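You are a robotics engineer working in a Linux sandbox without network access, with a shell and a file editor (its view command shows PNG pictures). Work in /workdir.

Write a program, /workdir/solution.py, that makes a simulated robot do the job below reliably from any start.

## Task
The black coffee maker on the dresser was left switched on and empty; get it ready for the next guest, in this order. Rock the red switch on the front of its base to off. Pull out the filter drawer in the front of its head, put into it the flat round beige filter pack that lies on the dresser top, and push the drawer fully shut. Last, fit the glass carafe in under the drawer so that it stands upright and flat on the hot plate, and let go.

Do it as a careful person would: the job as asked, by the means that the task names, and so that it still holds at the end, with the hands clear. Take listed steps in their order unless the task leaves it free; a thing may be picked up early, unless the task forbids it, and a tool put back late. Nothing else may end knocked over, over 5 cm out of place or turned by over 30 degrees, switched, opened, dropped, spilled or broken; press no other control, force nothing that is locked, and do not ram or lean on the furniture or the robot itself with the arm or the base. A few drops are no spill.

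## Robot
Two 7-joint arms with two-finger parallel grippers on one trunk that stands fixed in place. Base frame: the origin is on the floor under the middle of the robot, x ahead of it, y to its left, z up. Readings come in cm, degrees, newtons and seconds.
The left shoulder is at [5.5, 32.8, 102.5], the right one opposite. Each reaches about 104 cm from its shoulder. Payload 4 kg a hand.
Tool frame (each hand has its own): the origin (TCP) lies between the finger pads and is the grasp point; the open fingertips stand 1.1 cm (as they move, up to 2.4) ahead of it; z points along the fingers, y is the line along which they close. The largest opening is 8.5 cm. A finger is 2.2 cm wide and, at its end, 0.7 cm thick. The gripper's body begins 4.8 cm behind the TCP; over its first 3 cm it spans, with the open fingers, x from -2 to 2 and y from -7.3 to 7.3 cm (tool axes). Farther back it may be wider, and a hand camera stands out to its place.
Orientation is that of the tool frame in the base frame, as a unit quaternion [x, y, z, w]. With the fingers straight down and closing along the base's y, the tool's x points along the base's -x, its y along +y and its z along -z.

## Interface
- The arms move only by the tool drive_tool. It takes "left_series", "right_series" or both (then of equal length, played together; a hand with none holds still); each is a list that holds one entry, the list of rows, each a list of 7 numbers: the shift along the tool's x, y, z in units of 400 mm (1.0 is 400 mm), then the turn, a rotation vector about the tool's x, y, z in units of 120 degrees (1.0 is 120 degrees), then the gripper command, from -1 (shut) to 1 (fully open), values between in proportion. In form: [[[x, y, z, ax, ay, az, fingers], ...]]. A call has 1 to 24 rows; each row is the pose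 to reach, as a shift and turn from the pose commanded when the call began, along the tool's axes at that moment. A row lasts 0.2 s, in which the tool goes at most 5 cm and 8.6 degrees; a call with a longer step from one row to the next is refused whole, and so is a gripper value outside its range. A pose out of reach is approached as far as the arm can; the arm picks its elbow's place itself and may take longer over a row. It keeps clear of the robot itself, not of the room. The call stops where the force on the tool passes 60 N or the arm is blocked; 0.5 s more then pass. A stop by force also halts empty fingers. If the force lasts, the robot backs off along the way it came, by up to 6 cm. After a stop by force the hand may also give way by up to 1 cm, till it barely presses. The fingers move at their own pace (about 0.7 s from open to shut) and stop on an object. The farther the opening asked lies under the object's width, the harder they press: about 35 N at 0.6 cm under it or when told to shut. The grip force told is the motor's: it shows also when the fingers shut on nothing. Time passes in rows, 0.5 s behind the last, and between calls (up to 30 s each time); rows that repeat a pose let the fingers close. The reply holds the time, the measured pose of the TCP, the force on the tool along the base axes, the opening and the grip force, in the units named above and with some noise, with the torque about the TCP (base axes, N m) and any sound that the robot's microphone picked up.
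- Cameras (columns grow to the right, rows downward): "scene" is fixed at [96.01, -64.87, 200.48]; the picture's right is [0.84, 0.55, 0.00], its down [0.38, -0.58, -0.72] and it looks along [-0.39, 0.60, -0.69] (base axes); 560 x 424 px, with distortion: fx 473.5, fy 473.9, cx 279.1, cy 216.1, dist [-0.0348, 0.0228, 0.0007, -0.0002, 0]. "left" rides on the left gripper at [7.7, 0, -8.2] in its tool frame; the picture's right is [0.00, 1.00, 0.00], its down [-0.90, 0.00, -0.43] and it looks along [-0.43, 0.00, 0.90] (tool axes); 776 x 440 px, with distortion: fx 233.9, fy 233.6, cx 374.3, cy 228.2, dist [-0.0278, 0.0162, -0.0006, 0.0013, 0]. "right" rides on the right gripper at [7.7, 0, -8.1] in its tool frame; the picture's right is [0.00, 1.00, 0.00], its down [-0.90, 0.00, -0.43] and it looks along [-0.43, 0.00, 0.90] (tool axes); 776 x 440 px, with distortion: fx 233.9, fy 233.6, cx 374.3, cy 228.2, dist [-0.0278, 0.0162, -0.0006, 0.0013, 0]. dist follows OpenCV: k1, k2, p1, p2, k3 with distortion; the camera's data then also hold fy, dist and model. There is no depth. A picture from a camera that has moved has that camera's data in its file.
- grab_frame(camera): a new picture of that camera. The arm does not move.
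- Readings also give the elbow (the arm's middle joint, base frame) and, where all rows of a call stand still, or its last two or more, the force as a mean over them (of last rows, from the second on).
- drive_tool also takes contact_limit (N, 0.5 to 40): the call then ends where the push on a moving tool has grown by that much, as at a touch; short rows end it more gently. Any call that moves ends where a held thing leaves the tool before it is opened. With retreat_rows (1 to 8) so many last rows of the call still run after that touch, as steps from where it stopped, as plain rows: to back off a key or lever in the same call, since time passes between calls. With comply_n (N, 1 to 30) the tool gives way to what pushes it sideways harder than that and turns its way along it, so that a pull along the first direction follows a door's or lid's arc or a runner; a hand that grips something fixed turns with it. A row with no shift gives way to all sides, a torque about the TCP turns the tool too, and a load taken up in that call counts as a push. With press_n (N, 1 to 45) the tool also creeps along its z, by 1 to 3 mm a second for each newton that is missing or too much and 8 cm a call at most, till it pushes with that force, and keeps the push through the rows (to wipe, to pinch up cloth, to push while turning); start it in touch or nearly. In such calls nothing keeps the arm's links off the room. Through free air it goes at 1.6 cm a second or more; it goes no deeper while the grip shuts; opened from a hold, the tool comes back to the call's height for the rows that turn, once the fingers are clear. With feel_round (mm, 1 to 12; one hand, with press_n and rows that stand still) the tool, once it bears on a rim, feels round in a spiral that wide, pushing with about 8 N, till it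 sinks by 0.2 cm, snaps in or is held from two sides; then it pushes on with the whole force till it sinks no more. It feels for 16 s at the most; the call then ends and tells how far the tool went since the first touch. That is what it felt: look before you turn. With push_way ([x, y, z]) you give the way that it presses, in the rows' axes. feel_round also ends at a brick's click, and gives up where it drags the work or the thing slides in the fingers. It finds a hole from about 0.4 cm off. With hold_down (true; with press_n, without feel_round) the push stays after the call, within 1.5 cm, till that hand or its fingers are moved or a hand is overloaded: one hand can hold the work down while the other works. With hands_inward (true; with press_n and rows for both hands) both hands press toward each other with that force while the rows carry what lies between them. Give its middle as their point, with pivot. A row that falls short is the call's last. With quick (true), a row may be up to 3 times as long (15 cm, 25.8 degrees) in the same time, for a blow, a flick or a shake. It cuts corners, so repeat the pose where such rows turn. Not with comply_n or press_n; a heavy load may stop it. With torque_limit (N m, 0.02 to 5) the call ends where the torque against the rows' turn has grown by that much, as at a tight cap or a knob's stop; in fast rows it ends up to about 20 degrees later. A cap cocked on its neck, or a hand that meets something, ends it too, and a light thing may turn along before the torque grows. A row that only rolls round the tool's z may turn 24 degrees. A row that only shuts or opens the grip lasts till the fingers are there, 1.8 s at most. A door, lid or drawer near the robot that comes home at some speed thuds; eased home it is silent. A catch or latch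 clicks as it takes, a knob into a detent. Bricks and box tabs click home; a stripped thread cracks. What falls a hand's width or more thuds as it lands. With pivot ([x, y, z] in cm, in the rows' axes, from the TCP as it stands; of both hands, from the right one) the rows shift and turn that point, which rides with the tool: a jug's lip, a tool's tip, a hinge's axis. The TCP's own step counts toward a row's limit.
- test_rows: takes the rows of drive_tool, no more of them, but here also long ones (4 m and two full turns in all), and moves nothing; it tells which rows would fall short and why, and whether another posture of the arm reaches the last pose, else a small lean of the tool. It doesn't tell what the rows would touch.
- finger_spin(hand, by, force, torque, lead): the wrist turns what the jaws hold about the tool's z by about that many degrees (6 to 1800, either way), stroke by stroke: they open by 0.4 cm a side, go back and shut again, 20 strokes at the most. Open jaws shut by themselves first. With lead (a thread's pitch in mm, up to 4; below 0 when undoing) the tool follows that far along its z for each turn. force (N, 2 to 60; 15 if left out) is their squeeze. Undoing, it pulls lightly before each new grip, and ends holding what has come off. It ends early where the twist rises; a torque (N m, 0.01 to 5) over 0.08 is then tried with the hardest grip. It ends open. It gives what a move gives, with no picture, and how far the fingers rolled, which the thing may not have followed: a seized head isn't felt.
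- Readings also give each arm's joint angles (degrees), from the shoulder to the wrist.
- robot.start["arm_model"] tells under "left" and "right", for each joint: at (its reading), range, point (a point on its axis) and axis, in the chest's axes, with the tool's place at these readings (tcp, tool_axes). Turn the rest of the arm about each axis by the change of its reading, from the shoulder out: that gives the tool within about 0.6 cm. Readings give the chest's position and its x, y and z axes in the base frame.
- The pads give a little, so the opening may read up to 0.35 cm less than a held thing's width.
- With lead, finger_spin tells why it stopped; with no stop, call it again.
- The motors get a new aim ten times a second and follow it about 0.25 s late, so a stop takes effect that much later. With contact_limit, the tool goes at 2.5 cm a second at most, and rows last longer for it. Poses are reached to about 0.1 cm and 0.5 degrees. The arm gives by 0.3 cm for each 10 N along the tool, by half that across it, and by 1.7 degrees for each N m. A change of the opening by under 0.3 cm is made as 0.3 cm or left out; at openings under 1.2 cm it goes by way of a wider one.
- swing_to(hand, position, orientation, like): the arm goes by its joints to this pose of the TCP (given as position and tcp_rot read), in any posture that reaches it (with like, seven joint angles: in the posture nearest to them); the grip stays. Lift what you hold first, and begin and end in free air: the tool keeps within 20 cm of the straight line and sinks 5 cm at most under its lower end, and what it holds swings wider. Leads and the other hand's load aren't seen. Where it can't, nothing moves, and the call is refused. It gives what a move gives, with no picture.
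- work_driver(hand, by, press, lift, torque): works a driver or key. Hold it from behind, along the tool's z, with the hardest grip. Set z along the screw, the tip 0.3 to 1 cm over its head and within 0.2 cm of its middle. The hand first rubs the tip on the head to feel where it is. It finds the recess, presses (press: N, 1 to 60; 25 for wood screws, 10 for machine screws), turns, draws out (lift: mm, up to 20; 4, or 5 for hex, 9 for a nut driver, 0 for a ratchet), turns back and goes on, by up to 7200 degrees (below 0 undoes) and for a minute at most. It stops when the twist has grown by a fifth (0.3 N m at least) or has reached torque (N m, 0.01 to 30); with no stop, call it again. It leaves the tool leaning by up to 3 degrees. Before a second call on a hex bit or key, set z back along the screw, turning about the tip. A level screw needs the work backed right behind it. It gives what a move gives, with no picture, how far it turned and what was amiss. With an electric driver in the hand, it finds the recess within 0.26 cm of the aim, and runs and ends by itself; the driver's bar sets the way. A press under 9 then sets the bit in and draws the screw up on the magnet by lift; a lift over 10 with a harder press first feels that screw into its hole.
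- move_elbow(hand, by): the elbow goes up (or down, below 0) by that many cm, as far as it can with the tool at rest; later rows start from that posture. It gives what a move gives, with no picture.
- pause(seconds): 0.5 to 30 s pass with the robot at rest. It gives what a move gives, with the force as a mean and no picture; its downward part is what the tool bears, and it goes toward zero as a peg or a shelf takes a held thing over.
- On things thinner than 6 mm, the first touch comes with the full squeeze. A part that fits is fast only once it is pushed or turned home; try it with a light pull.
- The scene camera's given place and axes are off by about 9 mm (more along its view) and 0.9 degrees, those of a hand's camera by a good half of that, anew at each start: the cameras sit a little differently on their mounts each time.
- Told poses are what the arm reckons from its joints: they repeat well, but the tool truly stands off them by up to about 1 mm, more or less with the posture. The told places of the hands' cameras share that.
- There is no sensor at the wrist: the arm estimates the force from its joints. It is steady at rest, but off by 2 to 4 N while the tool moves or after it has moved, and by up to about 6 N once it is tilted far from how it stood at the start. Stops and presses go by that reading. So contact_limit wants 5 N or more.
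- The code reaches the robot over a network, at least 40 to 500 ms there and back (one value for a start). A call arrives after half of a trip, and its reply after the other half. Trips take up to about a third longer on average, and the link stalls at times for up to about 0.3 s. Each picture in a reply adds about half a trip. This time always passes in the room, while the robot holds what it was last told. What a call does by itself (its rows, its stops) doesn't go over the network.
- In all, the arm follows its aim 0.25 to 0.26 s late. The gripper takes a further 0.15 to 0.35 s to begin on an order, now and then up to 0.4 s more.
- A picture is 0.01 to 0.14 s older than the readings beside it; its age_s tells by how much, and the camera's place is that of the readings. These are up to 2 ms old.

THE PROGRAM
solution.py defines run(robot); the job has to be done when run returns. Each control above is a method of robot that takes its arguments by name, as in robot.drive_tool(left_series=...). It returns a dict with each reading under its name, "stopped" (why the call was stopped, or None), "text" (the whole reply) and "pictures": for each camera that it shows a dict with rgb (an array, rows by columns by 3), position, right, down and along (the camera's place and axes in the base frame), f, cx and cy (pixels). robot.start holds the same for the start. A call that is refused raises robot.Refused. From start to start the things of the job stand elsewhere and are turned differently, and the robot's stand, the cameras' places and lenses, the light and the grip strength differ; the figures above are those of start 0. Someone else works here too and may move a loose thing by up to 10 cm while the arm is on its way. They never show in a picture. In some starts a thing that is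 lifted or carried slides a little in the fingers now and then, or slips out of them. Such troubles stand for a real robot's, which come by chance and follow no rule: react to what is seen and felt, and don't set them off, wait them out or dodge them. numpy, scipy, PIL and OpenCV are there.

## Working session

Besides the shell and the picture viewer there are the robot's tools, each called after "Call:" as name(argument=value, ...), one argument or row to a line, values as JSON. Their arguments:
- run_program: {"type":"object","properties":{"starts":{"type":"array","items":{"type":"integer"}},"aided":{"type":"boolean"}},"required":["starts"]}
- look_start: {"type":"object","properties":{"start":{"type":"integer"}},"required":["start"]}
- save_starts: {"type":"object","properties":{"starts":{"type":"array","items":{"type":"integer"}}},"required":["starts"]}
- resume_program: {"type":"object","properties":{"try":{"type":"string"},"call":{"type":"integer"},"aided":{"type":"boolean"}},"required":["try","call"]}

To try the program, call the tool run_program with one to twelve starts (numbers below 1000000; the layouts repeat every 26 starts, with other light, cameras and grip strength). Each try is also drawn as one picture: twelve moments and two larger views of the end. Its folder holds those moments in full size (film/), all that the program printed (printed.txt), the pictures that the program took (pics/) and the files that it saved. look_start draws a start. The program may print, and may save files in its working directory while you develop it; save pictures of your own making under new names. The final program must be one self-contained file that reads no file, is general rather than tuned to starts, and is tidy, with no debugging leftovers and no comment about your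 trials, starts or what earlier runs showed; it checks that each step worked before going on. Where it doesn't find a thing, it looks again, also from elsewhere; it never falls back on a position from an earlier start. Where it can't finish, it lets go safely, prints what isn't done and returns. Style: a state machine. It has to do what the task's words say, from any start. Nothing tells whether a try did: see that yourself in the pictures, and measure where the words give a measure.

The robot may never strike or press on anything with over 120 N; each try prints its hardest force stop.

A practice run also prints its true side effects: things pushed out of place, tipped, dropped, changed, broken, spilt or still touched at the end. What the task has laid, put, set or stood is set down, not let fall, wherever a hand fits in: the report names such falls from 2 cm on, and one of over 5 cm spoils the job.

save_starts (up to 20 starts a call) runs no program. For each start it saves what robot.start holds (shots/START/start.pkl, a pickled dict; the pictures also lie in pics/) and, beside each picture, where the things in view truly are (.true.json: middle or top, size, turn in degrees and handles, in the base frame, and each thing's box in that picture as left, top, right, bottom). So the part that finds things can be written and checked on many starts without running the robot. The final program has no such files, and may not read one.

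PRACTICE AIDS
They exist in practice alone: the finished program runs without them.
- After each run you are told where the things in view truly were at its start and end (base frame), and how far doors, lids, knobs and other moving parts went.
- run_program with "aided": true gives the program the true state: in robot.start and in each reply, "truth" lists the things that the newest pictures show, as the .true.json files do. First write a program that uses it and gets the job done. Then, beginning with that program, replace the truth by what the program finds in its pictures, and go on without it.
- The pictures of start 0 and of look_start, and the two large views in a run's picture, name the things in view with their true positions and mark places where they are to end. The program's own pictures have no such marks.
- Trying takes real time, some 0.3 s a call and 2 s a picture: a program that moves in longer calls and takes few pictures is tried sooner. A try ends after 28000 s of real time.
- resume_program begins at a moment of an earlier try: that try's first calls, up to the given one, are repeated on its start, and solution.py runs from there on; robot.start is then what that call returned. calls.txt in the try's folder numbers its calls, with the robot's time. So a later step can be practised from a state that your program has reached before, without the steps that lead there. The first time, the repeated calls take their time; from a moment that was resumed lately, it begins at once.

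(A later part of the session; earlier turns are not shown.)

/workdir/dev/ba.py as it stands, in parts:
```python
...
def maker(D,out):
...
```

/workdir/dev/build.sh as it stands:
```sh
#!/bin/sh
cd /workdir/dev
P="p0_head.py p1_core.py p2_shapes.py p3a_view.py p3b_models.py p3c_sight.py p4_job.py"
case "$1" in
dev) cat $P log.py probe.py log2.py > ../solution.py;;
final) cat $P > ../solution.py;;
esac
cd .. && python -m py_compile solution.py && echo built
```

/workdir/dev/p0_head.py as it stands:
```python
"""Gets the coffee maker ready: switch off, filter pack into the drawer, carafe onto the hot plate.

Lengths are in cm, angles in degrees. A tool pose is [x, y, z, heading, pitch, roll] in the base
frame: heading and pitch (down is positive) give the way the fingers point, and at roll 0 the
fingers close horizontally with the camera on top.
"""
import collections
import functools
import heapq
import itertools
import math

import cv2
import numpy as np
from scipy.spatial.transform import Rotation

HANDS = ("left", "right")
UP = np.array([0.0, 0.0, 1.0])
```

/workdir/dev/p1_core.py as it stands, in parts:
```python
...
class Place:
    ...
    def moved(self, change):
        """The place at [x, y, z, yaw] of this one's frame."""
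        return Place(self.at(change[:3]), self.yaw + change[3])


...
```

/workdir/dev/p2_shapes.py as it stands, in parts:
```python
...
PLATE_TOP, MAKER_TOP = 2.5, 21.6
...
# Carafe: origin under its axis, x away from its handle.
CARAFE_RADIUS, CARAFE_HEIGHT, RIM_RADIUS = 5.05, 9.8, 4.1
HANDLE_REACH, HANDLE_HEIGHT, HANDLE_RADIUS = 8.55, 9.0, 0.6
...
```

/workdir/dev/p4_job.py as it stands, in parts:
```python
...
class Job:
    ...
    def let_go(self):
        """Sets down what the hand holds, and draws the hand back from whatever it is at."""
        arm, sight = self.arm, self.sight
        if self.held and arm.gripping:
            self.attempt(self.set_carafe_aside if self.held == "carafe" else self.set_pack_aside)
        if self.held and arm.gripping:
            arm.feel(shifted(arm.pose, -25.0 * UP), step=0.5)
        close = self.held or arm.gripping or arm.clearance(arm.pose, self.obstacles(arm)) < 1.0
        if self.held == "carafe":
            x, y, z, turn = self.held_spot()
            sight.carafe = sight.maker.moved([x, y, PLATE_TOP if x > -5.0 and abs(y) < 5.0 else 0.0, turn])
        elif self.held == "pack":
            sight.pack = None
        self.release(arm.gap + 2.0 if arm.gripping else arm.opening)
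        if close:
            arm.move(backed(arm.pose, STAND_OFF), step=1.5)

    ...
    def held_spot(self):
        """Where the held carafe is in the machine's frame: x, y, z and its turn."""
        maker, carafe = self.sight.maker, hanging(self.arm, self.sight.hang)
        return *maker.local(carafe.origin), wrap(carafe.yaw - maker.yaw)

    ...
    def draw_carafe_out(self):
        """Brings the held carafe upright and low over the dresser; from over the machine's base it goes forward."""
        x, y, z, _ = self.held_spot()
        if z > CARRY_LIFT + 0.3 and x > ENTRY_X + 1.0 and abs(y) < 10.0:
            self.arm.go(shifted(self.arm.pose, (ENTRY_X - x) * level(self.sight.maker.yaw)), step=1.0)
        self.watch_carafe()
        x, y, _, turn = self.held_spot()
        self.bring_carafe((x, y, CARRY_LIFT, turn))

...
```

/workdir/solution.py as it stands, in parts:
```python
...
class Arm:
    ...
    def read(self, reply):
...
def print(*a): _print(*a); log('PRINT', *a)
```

```bash
cd /workdir && cat dev/p3c_sight.py; cat dev/log.py dev/probe.py dev/log2.py; grep -n "left the tool" runs/030_start49/log.txt | cut -c1-200; cat runs/030_start49/printed.txt | head -20
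```

```text
# ---------------------------------------------------------------- finding the things

MOUNT_SPREAD = [0.3, 0.3, 0.4, 0.6, 0.6, 0.6]
MAKER_FITS, PACK_FITS, GLASS_FITS, HANDLE_FITS = 0.45, 0.68, 0.55, 0.38
KNOWN_PLACE_BONUS, HANDLE_BONUS = 0.1, 0.17
LAMP_GLOWS = 140.0
DRESSER_TOP = (-30.0, 24.0), (-45.0, 40.0)

Sighting = collections.namedtuple("Sighting", "quality place")
NOTHING = Sighting(0.0, None)


def share(quality, least):
    """How well an outline fits, from 0 to 1. One with few points counts for less, with under least for nothing."""
    return quality.sum() / (len(quality) + least / 4.0) if len(quality) >= least else 0.0


def seated(view, make):
    """A model for fit whose last six numbers are the mount of the view's camera."""
    def parts(numbers):
        view.seat(numbers[-6:])
        return make(numbers)
    return view, parts


def seat_by_fingers(view, fingers):
    """A first mount for a hand's camera, from where its own fingers show."""
    parts = placed(fingers, lambda points: (points - view.eye) @ view.axes)
    shifts = grid([0.12, 0.12, 0.25, 1, 1, 1], (-1.68, 1.68), (-1.68, 1.68), (-3.0, 3.0))
    shift, _ = view.search(parts, lambda points: points @ view.axes.T + view.eye, shifts, 0.12)
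    return fit([seated(view, lambda _: fingers)], -shift, [0.3, 0.3, 0.4, 0.0, 0.0, 0.0], (4, 2))[0]


def clearest(sightings):
    return max(sightings, key=lambda sighting: sighting.quality, default=NOTHING)


def fit_maker(view, place, out, spread, solids=()):
    model = view, lambda pose: placed(maker_parts(out), place.at, pose)
    pose, quality = fit([model], np.zeros(6), [*spread, 0.0, 0.0], (6, 4, 2.5, 2), solids)
    return Sighting(share(quality, 60), place.moved(pose))


def red_spots(view):
    """The middles of the reddest patches."""
    red, green, blue = np.moveaxis(view.soft, -1, 0)
    redness = (red - 2.0 * green + blue) / (red + 40.0) * (view.covered == 0)
    peaks = np.argwhere((redness == cv2.dilate(redness, np.ones((15, 15), np.uint8))) & (redness > 0.2))
    spots = []
    for peak in sorted(map(tuple, peaks), key=lambda peak: -redness[peak])[:5]:
        labels = cv2.connectedComponents((redness > 0.6 * redness[peak]).astype(np.uint8))[1]
        spots.append(np.argwhere(labels == labels[peak]).mean(0)[::-1])
    return spots


def find_maker(view):
    """Takes each red patch for the switch, and tries at what distance and turn the rest of the machine fits."""
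    tries = []
    for ray, turn in itertools.product([view.ray(spot) for spot in red_spots(view)], range(-75, 76, 6)):
        front = Place(view.eye, bearing(ray) + turn)
        poses = np.pad(np.outer(np.geomspace(25.0, 110.0, 100), ray @ front.axes) - ROCKER, ((0, 0), (0, 3)))
        pose, score = view.search(maker_parts(0.0), front.at, poses, 0.6)
        tries.append((score, front.moved(pose)))
    tries.sort(key=lambda entry: -entry[0])
    return clearest(fit_maker(view, place, 0.0, [2.0, 2.0, 2.0, 4.0]) for _, place in tries[:4])


def drawer_position(view, maker, expected, solids):
    """How far out the drawer is: as expected, unless the machine's outline clearly tells otherwise."""
    def score(out, slack):
        parts = placed(maker_parts(out), maker.at)
        trace, corners = view.trace(parts, 3.0, solids), corners_of(parts)
        return np.sum(view.support(trace.blend @ corners, trace.ahead @ corners, trace.colours, slack) - 0.35)
    rough = max(np.arange(0.0, DRAWER_TRAVEL + 0.1, 0.5), key=lambda out: score(out, 0.3))
    near = np.clip(rough + np.arange(-0.5, 0.55, 0.1), 0.0, DRAWER_TRAVEL)
    best, out = max((score(out, 0.12), out) for out in near)
    return float(out) if best > score(expected, 0.12) + 5.0 else expected


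def likely_spots(view, maker, spots, ring, count):
    """The spots of the machine's frame where the arcs of a round thing fit best, with -x toward the camera."""
    points, ahead, colours = ring
    pixels = view.project(maker.at(spots[:, :3] + points[0, 2] * UP))
    spots = spots[np.all((pixels > -20) & (pixels < np.array(view.covered.shape[::-1]) + 20), 1)]
    if not len(spots):
        return []
    away = spots[:, :3] - maker.local(view.eye)
    spots[:, 3] = np.degrees(np.arctan2(away[:, 1], away[:, 0]))
    scores = view.support(maker.at(posed(points, spots)), maker.at(posed(ahead, spots)), colours, 0.45).mean(1)
    best = []
    while len(best) < count and scores.max() > 0.1:
        best.append(spots[np.argmax(scores)])
        scores[np.linalg.norm(spots[:, :3] - best[-1][:3], axis=1) < 2.0] = 0.0
    return best


def fit_pack(view, maker, pose, solids):
    """The pack is soft, so its outline may be a little oval."""
    def parts(numbers):
        along, across, skew = numbers[3:]
        oval = np.array([[1.0 + along, skew, 0.0], [skew, 1.0 + across, 0.0], UP])
        return placed(PACK_PARTS, lambda points: maker.at(points @ oval + numbers[:3]))
    spread = [1.0, 1.0, 0.03 if pose[2] < 1.0 else 0.3, 0.025, 0.025, 0.02]
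    numbers, quality = fit([(view, parts)], np.r_[pose[:3], np.zeros(3)], spread, (6, 3.5, 2), solids)
    return Sighting(share(quality, 10), Place(maker.at(numbers[:3])))


def fit_glass(view, maker, pose, solids):
    model = view, lambda pose: placed(GLASS_PARTS, maker.at, pose)
    pose, quality = fit([model], pose, [1.0, 1.0, 0.03, 0.0, 0.0, 0.0], (6, 3.5, 2), solids)
    return Sighting(share(quality, 36), maker.moved(pose))


def fit_handle(view, glass, solids):
    """Turns a carafe whose glass is found till its handle fits; the quality is that of the handle alone."""
    solids = solids + [Solid(glass, (0, 0, 7.7), (0, 0, CARAFE_HEIGHT), 3.6)]

    def fitted(start):
        model = view, lambda pose: placed(CARAFE_PARTS, glass.at, pose)
        pose, _ = fit([model], start, [0.4, 0.4, 0.0, 5.0, 0.0, 0.0], (4, 2.5, 2), solids)
        _, quality = fit([(view, lambda _: placed(HANDLE_PARTS, glass.at, pose))], [0.0], [1.0], (2,), solids, 3.0)
        return Sighting(quality.sum() / (len(quality) + 10.0), glass.moved(pose))
    sectors = [grid(2.0, (0, 0), (0, 0), (0, 0), (turn - 10, turn + 10)) for turn in range(0, 360, 20)]
    turns = sorted((view.search(HANDLE_PARTS, glass.at, poses, 0.4, solids) for poses in sectors), key=lambda t: -t[1])
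    return clearest(map(fitted, [np.zeros(6)] + [pose for pose, _ in turns[:3]]))


def hung_parts(hang):
    """The parts of a held carafe, in the tool frame."""
    return placed(CARAFE_PARTS, lambda points: hang[0] + points @ (hang[1:] - hang[0]))


def swivelled(hang, turn):
    """The hang after a turn about the handle's upright bar."""
    bar = np.array([-HANDLE_REACH, 0.0, 0.0])
    return hang[0] + Place(bar, turn).at(FRAME_POINTS - bar) @ (hang[1:] - hang[0])


class Sight:
    """What is known of the things, kept up to date from pictures.

    seen names what the last picture showed, and found what any has shown: maker, pack, glass, and
    carafe (the glass with its handle).
    """

    def __init__(self, robot):
        self.robot = robot
        self.maker = self.pack = self.carafe = self.lamp_on = None
        self.out, self.seen, self.found = 0.0, set(), set()
        self.mounts, self.calibrated = {"scene": np.zeros(6)}, set()
        self.survey = None      # a list of views while a camera is being calibrated
        self.hang = None        # the held carafe's origin and the ends of its three axes, in the tool frame

    def look(self, arm=None, held=None):
        """Takes a picture with an arm's camera, or else with the scene camera."""
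        camera = arm.name if arm else "scene"
        picture = self.robot.grab_frame(camera=camera)["pictures"][camera]
        self.seen, self.lamp_on = set(), None
        if camera not in self.mounts:
            self.mounts[camera] = seat_by_fingers(View(picture, np.zeros(6)), placed(finger_parts(arm.gap), arm.at))
        view = View(picture, self.mounts[camera])
        if arm:
            view.cover(placed(hand_parts(arm.gap), arm.at))
            if held == "carafe":
                self.follow_held_carafe(view, arm)
            if camera in self.calibrated or self.survey is not None or not self.calibrated:
                self.follow_maker(view, camera in self.calibrated, held)
        if self.survey is not None and "maker" in self.seen:
            self.survey.append((view, View(picture, self.mounts[camera]), placed(finger_parts(arm.gap), arm.at)))
            self.fit_mount(camera)
        if self.maker and not held:
            self.find_carafe(view)
            self.find_pack(view)
            self.read_lamp(view)
        self.found |= self.seen

    def carafe_solids(self):
        return glass_solids(self.carafe) + handle_solids(self.carafe) if self.carafe else []

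    def maker_solids(self):
        return head_solids(self.maker) + drawer_solids(self.maker, self.out)

    def follow_maker(self, view, calibrated, held):
        """Only a free view from its front corrects the machine's place; any view may show that it was moved."""
        if self.maker is None:
            best, clear_view = find_maker(view), True
        else:
            solids, spread = self.carafe_solids(), [0.4, 0.4, 0.0, 1.0] if calibrated else [1.0, 1.0, 1.0, 2.0]
            eye = self.maker.local(view.eye)
            clear_view = not held and abs(eye[1]) < -1.3 * eye[0] and (eye[2] > MAKER_TOP or abs(eye[1]) < 12.0)
            best = fit_maker(view, self.maker, self.out, spread, solids)
            for poses in (grid(0.4, (-3.6, 3.6), (-2.0, 2.0), (0.0, 0.0) if calibrated else (-1.6, 1.6)),
                          grid([0.6, 0.6, 1.0, 7.0], (-12, 12), (-12, 12), (0, 0), (-14, 14))):
                if 0.0 < best.quality < MAKER_FITS + 0.1 * clear_view:
                    place = self.maker.moved(view.search(maker_parts(self.out), self.maker.at, poses, 0.4, solids)[0])
                    other = fit_maker(view, place, self.out, spread, solids)
                    if other.quality > max(best.quality, MAKER_FITS) + (0.08 if clear_view else 0.2):
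                        best, clear_view = other, True
            if calibrated and clear_view and best.quality > MAKER_FITS - 0.15:
                out = drawer_position(view, best.place, self.out, solids)
                if out != self.out:
                    self.out, best = out, fit_maker(view, best.place, out, spread, solids)
        if clear_view and best.quality > MAKER_FITS:
            self.seen.add("maker")
            sure = not calibrated or best.quality > MAKER_FITS + 0.13
            if sure or math.dist(best.place.origin, self.maker.origin) > 1.0:
                self.maker = best.place

    def fit_mount(self, camera):
        """Fits a camera's mount and the machine's place together, to the machine and the fingers in all its views."""
        models = []
        for view, bare_view, fingers in self.survey:
            models += [seated(view, lambda numbers: placed(maker_parts(self.out), self.maker.at, numbers[:6])),
                       seated(bare_view, lambda _, fingers=fingers: fingers)]
        start, spread = np.r_[np.zeros(6), self.mounts[camera]], [1.0, 1.0, 1.0, 2.0, 0.0, 0.0] + MOUNT_SPREAD
        numbers, _ = fit(models, start, spread, (8, 5, 3, 2, 2), self.carafe_solids())
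        self.maker, self.mounts[camera] = self.maker.moved(numbers), numbers[6:]
        view.seat(numbers[6:])
        for thing in filter(None, (self.pack, self.carafe)):
            thing.origin[2] += numbers[2]

    def locate(self, view, known, tops, ring, fit_thing, solids):
        """The clearest sighting of a round thing: where it was, or on any of the tops that it could rest on."""
        maker, sightings = self.maker, []
        if known:
            x, y, z = maker.local(known.origin)
            z = min(tops, key=lambda height: abs(height - z))
            near = likely_spots(view, maker, grid(0.3, (x - 1.2, x + 1.2), (y - 1.2, y + 1.2), (z, z)), ring, 1)
            for pose in [np.array([x, y, z, 0.0, 0.0, 0.0])] + near:
                quality, place = fit_thing(view, maker, pose, solids)
                sightings.append(Sighting(quality + KNOWN_PLACE_BONUS, place))
        if clearest(sightings).quality < 0.85:
            spots = np.vstack([grid(0.5, *ranges, (height, height)) for height, ranges in tops.items()])
            spots = spots[base_solids(maker, 1.5)[0].distance(maker.at(spots[:, :3] + UP)) > 1.5]
            sightings += [fit_thing(view, maker, pose, solids) for pose in likely_spots(view, maker, spots, ring, 4)]
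        return clearest(sightings)

    def find_carafe(self, view):
        """A handle that has not shown yet is taken to be behind the glass. One that has must show well to turn."""
        tops, solids = {0.0: DRESSER_TOP, PLATE_TOP: ((-6.5, 1.0), (-4.0, 4.0))}, self.maker_solids()
        quality, place = self.locate(view, self.carafe, tops, CARAFE_ARCS, fit_glass, solids)
        if quality > GLASS_FITS - HANDLE_BONUS:
            glass = Place(place.origin, self.carafe.yaw if self.carafe else bearing(view.eye - place.origin))
            handle = fit_handle(view, glass, solids)
            turned = "carafe" in self.found and abs(wrap(handle.place.yaw - glass.yaw)) > 20.0
            if handle.quality > HANDLE_FITS + max(GLASS_FITS - quality, 0.15 * turned):
                self.carafe = handle.place
                self.seen |= {"glass", "carafe"}
            elif quality > GLASS_FITS:
                self.carafe = glass
                self.seen.add("glass")

    def find_pack(self, view):
        tops = {0.0: DRESSER_TOP, PLATE_TOP: ((-6, 2), (-6, 6)), MAKER_TOP: ((-6, 7), (-6, 6)),
                DRAWER_FLOOR: ((-self.out - 1.5, -self.out + 1.5), (-1.5, 1.5))}
        sides = [self.maker.moved([-self.out, 0.0, 0.0, turn]) for turn in (90.0, 180.0, 270.0)]
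        drawer = [Solid(side, (4.8, -4.8, DRAWER_FLOOR), (5.0, 4.8, DRAWER_RIM)) for side in sides]
        drawer.append(Solid(sides[0], (-5, -5, 14.4), (5, 5, DRAWER_FLOOR)))
        solids = head_solids(self.maker) + drawer + self.carafe_solids()
        quality, place = self.locate(view, self.pack, tops, PACK_ARCS, fit_pack, solids)
        if quality > PACK_FITS:
            self.pack = place
            self.seen.add("pack")

    def read_lamp(self, view):
        spots = self.maker.at(LAMP + grid(0.15, (0, 0), (-0.15, 0.15), (-0.15, 0.15))[:, :3])
        pixels = view.project(spots)
        hidden = any(solid.hides(spots, view.eye).any() for solid in self.maker_solids() + self.carafe_solids())
        if "maker" in self.seen and view.free(pixels).all() and not hidden:
            self.lamp_on = bool(view.colours(pixels)[:, 0].max() > LAMP_GLOWS)

    def follow_held_carafe(self, view, arm):
        """Finds how the carafe hangs now: it may slide and turn between the pads, and swivel about its handle."""
        solids = self.maker_solids()

        def fitted(hang):
            model = view, lambda slip: placed(hung_parts(hang), arm.at, slip)
            slip, quality = fit([model], np.zeros(6), [0.6, 0.15, 0.6, 3.0, 5.0, 3.0], (6, 4, 2.5, 2), solids)
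            return share(quality, 40), posed(hang, slip)

        def slid(hang):
            slides = grid([0.4, 1.0, 0.4, 1.0, 2.5], (-2.8, 2.8), (0, 0), (-2.0, 2.0), (0, 0), (-20, 20))
            slip, score = view.search(hung_parts(hang), arm.at, slides, 0.3, solids)
            return score, posed(hang, slip)
        results = [fitted(self.hang), fitted(slid(self.hang)[1])]
        if max(quality for quality, _ in results) < GLASS_FITS + 0.05:
            tries = sorted((slid(swivelled(self.hang, turn)) for turn in range(-30, 31, 5)), key=lambda t: -t[0])
            results += [fitted(hang) for _, hang in tries[:4]]
        quality, hang = max(results, key=lambda result: result[0])
        if quality > GLASS_FITS - KNOWN_PLACE_BONUS:
            self.hang = hang
            self.seen.add("carafe")
        self.carafe = hanging(arm, self.hang)


import pickle, inspect, warnings, copy, time
warnings.filterwarnings('ignore', 'Gimbal')
_LOG = open('log.txt', 'w', buffering=1)
def log(*a): _LOG.write(' '.join(map(str, a)) + '\n')
_read = Arm.read
def _logread(self, reply):
    _read(self, reply)
    who = [f.function for f in inspect.stack(0)[1:7] if f.function not in ('drive', 'move', 'go', '_logread', 'follow')][:2]
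    extra = ' | '.join(l[:130] for l in reply['text'].split('\n') if not l.startswith(('left_', 'right_', 't:', 'chest')) and 'allow a turn' not in l and 'stops so far' not in l)
    log('%s %5.1f %-22s %s F%s g%.2f/%.0f q%s %s' % (self.name[0], reply['t'], '<'.join(who), np.round(pose_of(self.position, self.rotation), 2).tolist(), self.force.tolist(), self.gap, self.squeeze, self.joints.round().astype(int).tolist(), 'e%s %s' % (self.elbow.round().astype(int).tolist(), extra)))
Arm.read = _logread
_n = [0]
ARMS = {}
def snap(robot, cam, tag='', **extra):
    rep = robot.grab_frame(camera=cam); pic = rep['pictures'][cam]
    if cam in ARMS: extra.update(position=ARMS[cam].position, quat=ARMS[cam].rotation.as_quat(), gap=ARMS[cam].gap, opening=ARMS[cam].opening)
    pickle.dump({'pic': pic, 'rep': {k: v for k, v in rep.items() if k != 'pictures'}, 'cam': cam, **extra}, open(f'snap_{_n[0]:02d}_{tag}.pkl', 'wb')); _n[0] += 1
    return rep
KNOWN = {}
def truth(robot, cam='scene', tag='', say=False):
    if robot:
        rep = snap(robot, cam, tag) if cam else robot.start
        KNOWN.update({t['name']: t for t in rep.get('truth', [])})
    d = KNOWN; h = d['coffee maker hot plate']; c = d['coffee carafe']; p = d['regular coffee filter pack']
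    maker = Place(np.array(h['top']) - [0, 0, 2.5], h['yaw'] + 90)
    car = Place(np.array(c['centre']) - [0, 0, 4.9] + 2.08 * level(c['yaw']), c['yaw'])
    pack = Place(np.array(p['centre']) - [0, 0, .7])
    line = ('TRUTH', tag, 'maker', maker.origin, maker.yaw, d.get('coffee maker', {}).get('tilt'), 'sw', d['coffee maker switch']['now'], 'dr', d['coffee maker filter drawer']['now'], 'pack', maker.local(pack.origin).round(2), p['tilt'], 'car', maker.local(car.origin).round(2), car.yaw, c['tilt'])
    log(*line)
    if say: print(*line)
    return maker, pack, car


Q = {}
def _spy(name, key, pick, cls=None):
    real = getattr(cls, name) if cls else globals()[name]
    def wrapped(*a, **k):
        r = real(*a, **k); kk = key(a) if callable(key) else key; Q[kk] = max(Q.get(kk, 0), pick(r)); return r
    if cls: setattr(cls, name, wrapped)
    else: globals()[name] = wrapped
_spy('fit_maker', 'm', lambda r: r.quality)
_spy('fit_handle', 'h', lambda r: r.quality)
_spy('locate', lambda a: 'p' if a[4] is PACK_ARCS else 'c', lambda r: r.quality, Sight)
_share = share
def share(quality, least):
    r = _share(quality, least)
    if least == 40: Q['c'] = max(r, Q.get('c', 0))
    return r
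_read_lamp = Sight.read_lamp
def _lamp(self, view):
    _read_lamp(self, view)
    if self.lamp_on is not None: Q['g'] = view.colours(view.project(self.maker.at(LAMP + grid(0.15, (0, 0), (-0.15, 0.15), (-0.15, 0.15))[:, :3])))[:, 0].max()
Sight.read_lamp = _lamp


def _f(v): return '[' + ' '.join('%5.2f' % x for x in v) + ']'
class _Tap:
    def __init__(s, robot): s.robot = robot
    def grab_frame(s, camera):
        s.rep = s.robot.grab_frame(camera=camera); return s.rep
_look = Sight.look
def _logged_look(self, arm=None, held=None):
    if not isinstance(self.robot, _Tap): KNOWN.update({t['name']: t for t in self.robot.start.get('truth', [])}); self.robot = _Tap(self.robot)
    who = [f.function for f in inspect.stack(0)[1:7] if f.function not in ('look', 'look_from', 'watch_carafe')][0]
    before = {k: v for k, v in self.__dict__.items() if k not in ('robot', 'survey')}
    before = {k: (np.r_[v.origin, v.yaw] if isinstance(v, Place) else copy.deepcopy(v)) for k, v in before.items()}
    Q.clear(); t0 = time.process_time(); _look(self, arm, held); t0 = time.process_time() - t0
    rep, cam = self.robot.rep, arm.name if arm else 'scene'
    extra = dict(position=arm.position, quat=arm.rotation.as_quat(), gap=arm.gap, opening=arm.opening) if arm else {}
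    pickle.dump({'pic': rep['pictures'][cam], 'rep': {k: v for k, v in rep.items() if k != 'pictures'}, 'cam': cam, 'held': held, 'before': before, **extra}, open(f'snap_{_n[0]:02d}_{who}.pkl', 'wb'))
    line = 'LOOK %02d %-14s %s %.1fs q %s seen %s lamp %s out %.2f' % (_n[0], who, cam[0], t0, ' '.join('%s%.2f' % kv for kv in Q.items()), ''.join(sorted(x[0] for x in self.seen)), self.lamp_on, self.out); _n[0] += 1
    if self.maker:
        line += ' M' + _f(np.r_[self.maker.origin, self.maker.yaw])
        if 'pack' in self.seen: line += ' P' + _f(self.maker.local(self.pack.origin))
        if self.seen & {'glass', 'carafe'}: line += ' C' + _f(np.r_[self.maker.local(self.carafe.origin), wrap(self.carafe.yaw - self.maker.yaw)])
        if held == 'carafe': H = arm.at(self.hang); line += ' lean %.1f hang %s' % (math.degrees(math.acos(min(1, H[3, 2] - H[0, 2]))), _f(self.hang[0]))
    log(line)
    if 'truth' in rep:
        KNOWN.update({t['name']: t for t in rep['truth']})
        try: M, P, C = truth(None, None, who)
        except KeyError: return
        if self.maker: log('   ERR M', _f(np.r_[M.local(self.maker.origin), wrap(self.maker.yaw - M.yaw)]), *(['P', _f(self.pack.origin - P.origin)] if 'pack' in self.seen else []), *(['C', _f(np.r_[self.carafe.origin - C.origin, wrap(self.carafe.yaw - C.yaw)])] if self.seen & {'glass', 'carafe'} else []))
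Sight.look = _logged_look
_print = print
def print(*a): _print(*a); log('PRINT', *a)
109:l 117.5 grip<pinch             [65.21, 21.19, 116.75, -9.53, 30.17, -0.13] F[2.1, 0.0, 0.2] g7.23/4 q[-47, 36, -95, 104, 93, 48, -74] e[22, 51, 137] stopped in row 3 (left hand): the held thing le
114:l 124.8 carry<lower_pack       [62.25, 21.22, 126.11, -23.84, 34.46, 0.3] F[1.9, 0.1, 0.1] g6.72/0 q[-53, 42, -114, 88, 69, 59, -34] e[22, 56, 134] stopped in row 4 (left hand): the held thing lef
115:PRINT load_pack: the left hand did not get there: stopped in row 4 (left hand): the held thing left the tool; the commanded pose is now the measured one
load_pack: the left hand did not get there: stopped in row 4 (left hand): the held thing left the tool; the commanded pose is now the measured one
The coffee maker is ready.
```

```bash
cd /workdir && sed -n 108,125p runs/030_start49/log.txt | cut -c1-230; for d in runs/030_start*; do echo $d; grep -c . $d/printed.txt; tail -1 $d/calls.txt | cut -c1-100; done; ls runs/030_start49 | head -5; ls runs | tail -12
```

```text
l 115.2 grip<pinch             [65.23, 21.2, 116.72, -9.53, 30.17, -0.13] F[2.2, 1.1, 0.3] g7.42/0 q[-47, 36, -95, 105, 94, 48, -74] e[22, 52, 137] 
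l 117.5 grip<pinch             [65.21, 21.19, 116.75, -9.53, 30.17, -0.13] F[2.1, 0.0, 0.2] g7.23/4 q[-47, 36, -95, 104, 93, 48, -74] e[22, 51, 137] stopped in row 3 (left hand): the held thing left the tool; the commanded pose is
l 118.7 grip<pinch             [65.21, 21.19, 116.74, -9.53, 30.17, -0.13] F[2.2, 0.1, 0.2] g7.55/0 q[-47, 36, -95, 104, 93, 48, -74] e[22, 51, 137] 
l 120.4 grip<pinch             [65.19, 21.18, 116.78, -9.53, 30.17, -0.13] F[1.8, 0.0, 0.6] g7.17/19 q[-47, 36, -95, 104, 93, 48, -74] e[22, 52, 137] 
l 121.6 take_pack<load_pack    [65.19, 21.19, 117.5, -9.53, 30.17, -0.13] F[1.7, -0.5, 0.5] g7.17/19 q[-47, 36, -96, 104, 92, 48, -72] e[21, 52, 137] 
l 123.4 carry<lower_pack       [63.78, 21.16, 121.8, -16.89, 32.08, -0.21] F[1.3, 0.2, 0.2] g7.17/19 q[-53, 39, -106, 97, 79, 50, -51] e[21, 54, 136] 
l 124.8 carry<lower_pack       [62.25, 21.22, 126.11, -23.84, 34.46, 0.3] F[1.9, 0.1, 0.1] g6.72/0 q[-53, 42, -114, 88, 69, 59, -34] e[22, 56, 134] stopped in row 4 (left hand): the held thing left the tool; the commanded pose is 
PRINT load_pack: the left hand did not get there: stopped in row 4 (left hand): the held thing left the tool; the commanded pose is now the measured one
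l 126.0 grip<release           [62.25, 21.23, 126.09, -23.64, 34.52, 0.35] F[2.0, 0.0, 0.0] g6.69/0 q[-53, 42, -114, 88, 69, 59, -34] e[22, 56, 134] 
l 127.7 let_go<attempt         [57.72, 23.24, 129.5, -23.72, 34.48, 0.42] F[1.3, -0.4, 0.3] g6.72/0 q[-61, 41, -123, 88, 64, 64, -31] e[18, 57, 135] 
LOOK 16 search         l 0.8s q m0.64 c0.74 h0.70 p0.94 g38.20 seen cgmp lamp False out 10.00 M[77.54 11.38 115.03  0.02] P[-14.37  9.39 -0.00] C[-18.40 -35.89  0.00 -127.21]
TRUTH search maker [ 77.5  11.4 115. ] 0.0 0 sw -12.0 dr 10.0 pack [-14.4   9.4   0. ] 0 car [-18.35 -35.86   0.  ] -127.0 0
   ERR M [ 0.04 -0.02  0.03  0.02] P [ 0.07 -0.04  0.03] C [ 0.00 -0.06  0.03 -0.19]
l 130.8 grip<travel            [57.73, 23.24, 129.49, -23.64, 34.52, 0.35] F[1.2, -0.4, 0.3] g8.51/0 q[-61, 41, -123, 88, 64, 64, -31] e[18, 57, 135] 
l 132.1 mind_elbow<travel      [57.74, 23.25, 129.49, -23.64, 34.52, 0.35] F[0.8, 1.1, 0.3] g8.51/0 q[-66, 36, -119, 88, 56, 57, -27] e[15, 56, 137] 
l 133.4 travel<close_in        [56.38, 22.71, 129.81, -16.48, 31.99, 0.35] F[2.6, 0.0, 0.9] g8.51/0 q[-72, 30, -122, 93, 58, 53, -38] e[11, 53, 139] 
l 134.6 travel<close_in        [55.06, 22.18, 130.0, -9.72, 30.03, 0.08] F[2.1, 1.0, 1.1] g8.51/0 q[-79, 24, -126, 96, 61, 52, -49] e[8, 50, 141] 
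l 136.1 mind_elbow<travel      [55.04, 22.18, 129.99, -9.84, 30.02, -0.03] F[0.5, 0.1, 1.1] g8.51/0 q[-65, 32, -126, 97, 74, 64, -56] e[14, 54, 138] 
runs/030_start27
1
166 240.1 s move_elbow
runs/030_start30
1
219 340.7 s move_elbow
runs/030_start38
1
204 323.0 s move_elbow
runs/030_start41
1
179 288.0 s move_elbow
runs/030_start45
1
180 249.0 s move_elbow
runs/030_start47
1
181 271.7 s move_elbow
runs/030_start49
2
215 316.4 s move_elbow
runs/030_start51
1
199 286.8 s move_elbow
calls.txt
film
film.png
log.txt
pics
026_start9
027_start27
028_start27
029_start27
030_start27
030_start30
030_start38
030_start41
030_start45
030_start47
030_start49
030_start51
```

```bash
cd /workdir && cp solution.py dev/solution_dev_030.py && dev/build.sh final && wc -l solution.py && awk 'length>120{print FILENAME": "FNR": "length}' solution.py; python - <<'E'
import ast,re,collections
src=open('/workdir/solution.py').read()
t=ast.parse(src)
words=collections.Counter(re.findall(r'[A-Za-z_]\w*',src))
defs=set()
for n in ast.walk(t):
    if isinstance(n,(ast.FunctionDef,ast.ClassDef)): defs.add(n.name)
    if isinstance(n,ast.Name) and isinstance(n.ctx,ast.Store): defs.add(n.id)
    if isinstance(n,ast.Attribute) and isinstance(n.ctx,ast.Store): defs.add(n.attr)
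    if isinstance(n,ast.arg): defs.add(n.arg)
    if isinstance(n,ast.Import): defs.update(a.asname or a.name for a in n.names)
print([d for d in defs if words[d]<2])
# unused locals
for f in ast.walk(t):
    if isinstance(f,ast.FunctionDef):
        st={n.id for n in ast.walk(f) if isinstance(n,ast.Name) and isinstance(n.ctx,ast.Store)}|{a.arg for a in f.args.args}
        ld={n.id for n in ast.walk(f) if isinstance(n,ast.Name) and isinstance(n.ctx,ast.Load)}
        if st-ld-{'_','self'}: print(f.name,st-ld-{'_','self'})
E
grep -n -i "truth\|open(\|pickle\|debug\|trial\|start [0-9]" solution.py
```

```text
built
1701 solution.py
['RIM_RADIUS']
let_go {'z'}
```

```bash
cd /workdir && python - <<'E'
import re
p='dev/p2_shapes.py'; s=open(p).read()
s=s.replace("CARAFE_RADIUS, CARAFE_HEIGHT, RIM_RADIUS = 5.05, 9.8, 4.1","CARAFE_RADIUS, CARAFE_HEIGHT = 5.05, 9.8"); open(p,'w').write(s)
p='dev/p4_job.py'; s=open(p).read()
s=s.replace("""            x, y, z, turn = self.held_spot()
            sight.carafe = sight.maker.moved([x, y, PLATE_TOP if""","""            x, y, _, turn = self.held_spot()
            sight.carafe = sight.maker.moved([x, y, PLATE_TOP if"""); open(p,'w').write(s)
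E
dev/build.sh final
```

```text
built
```

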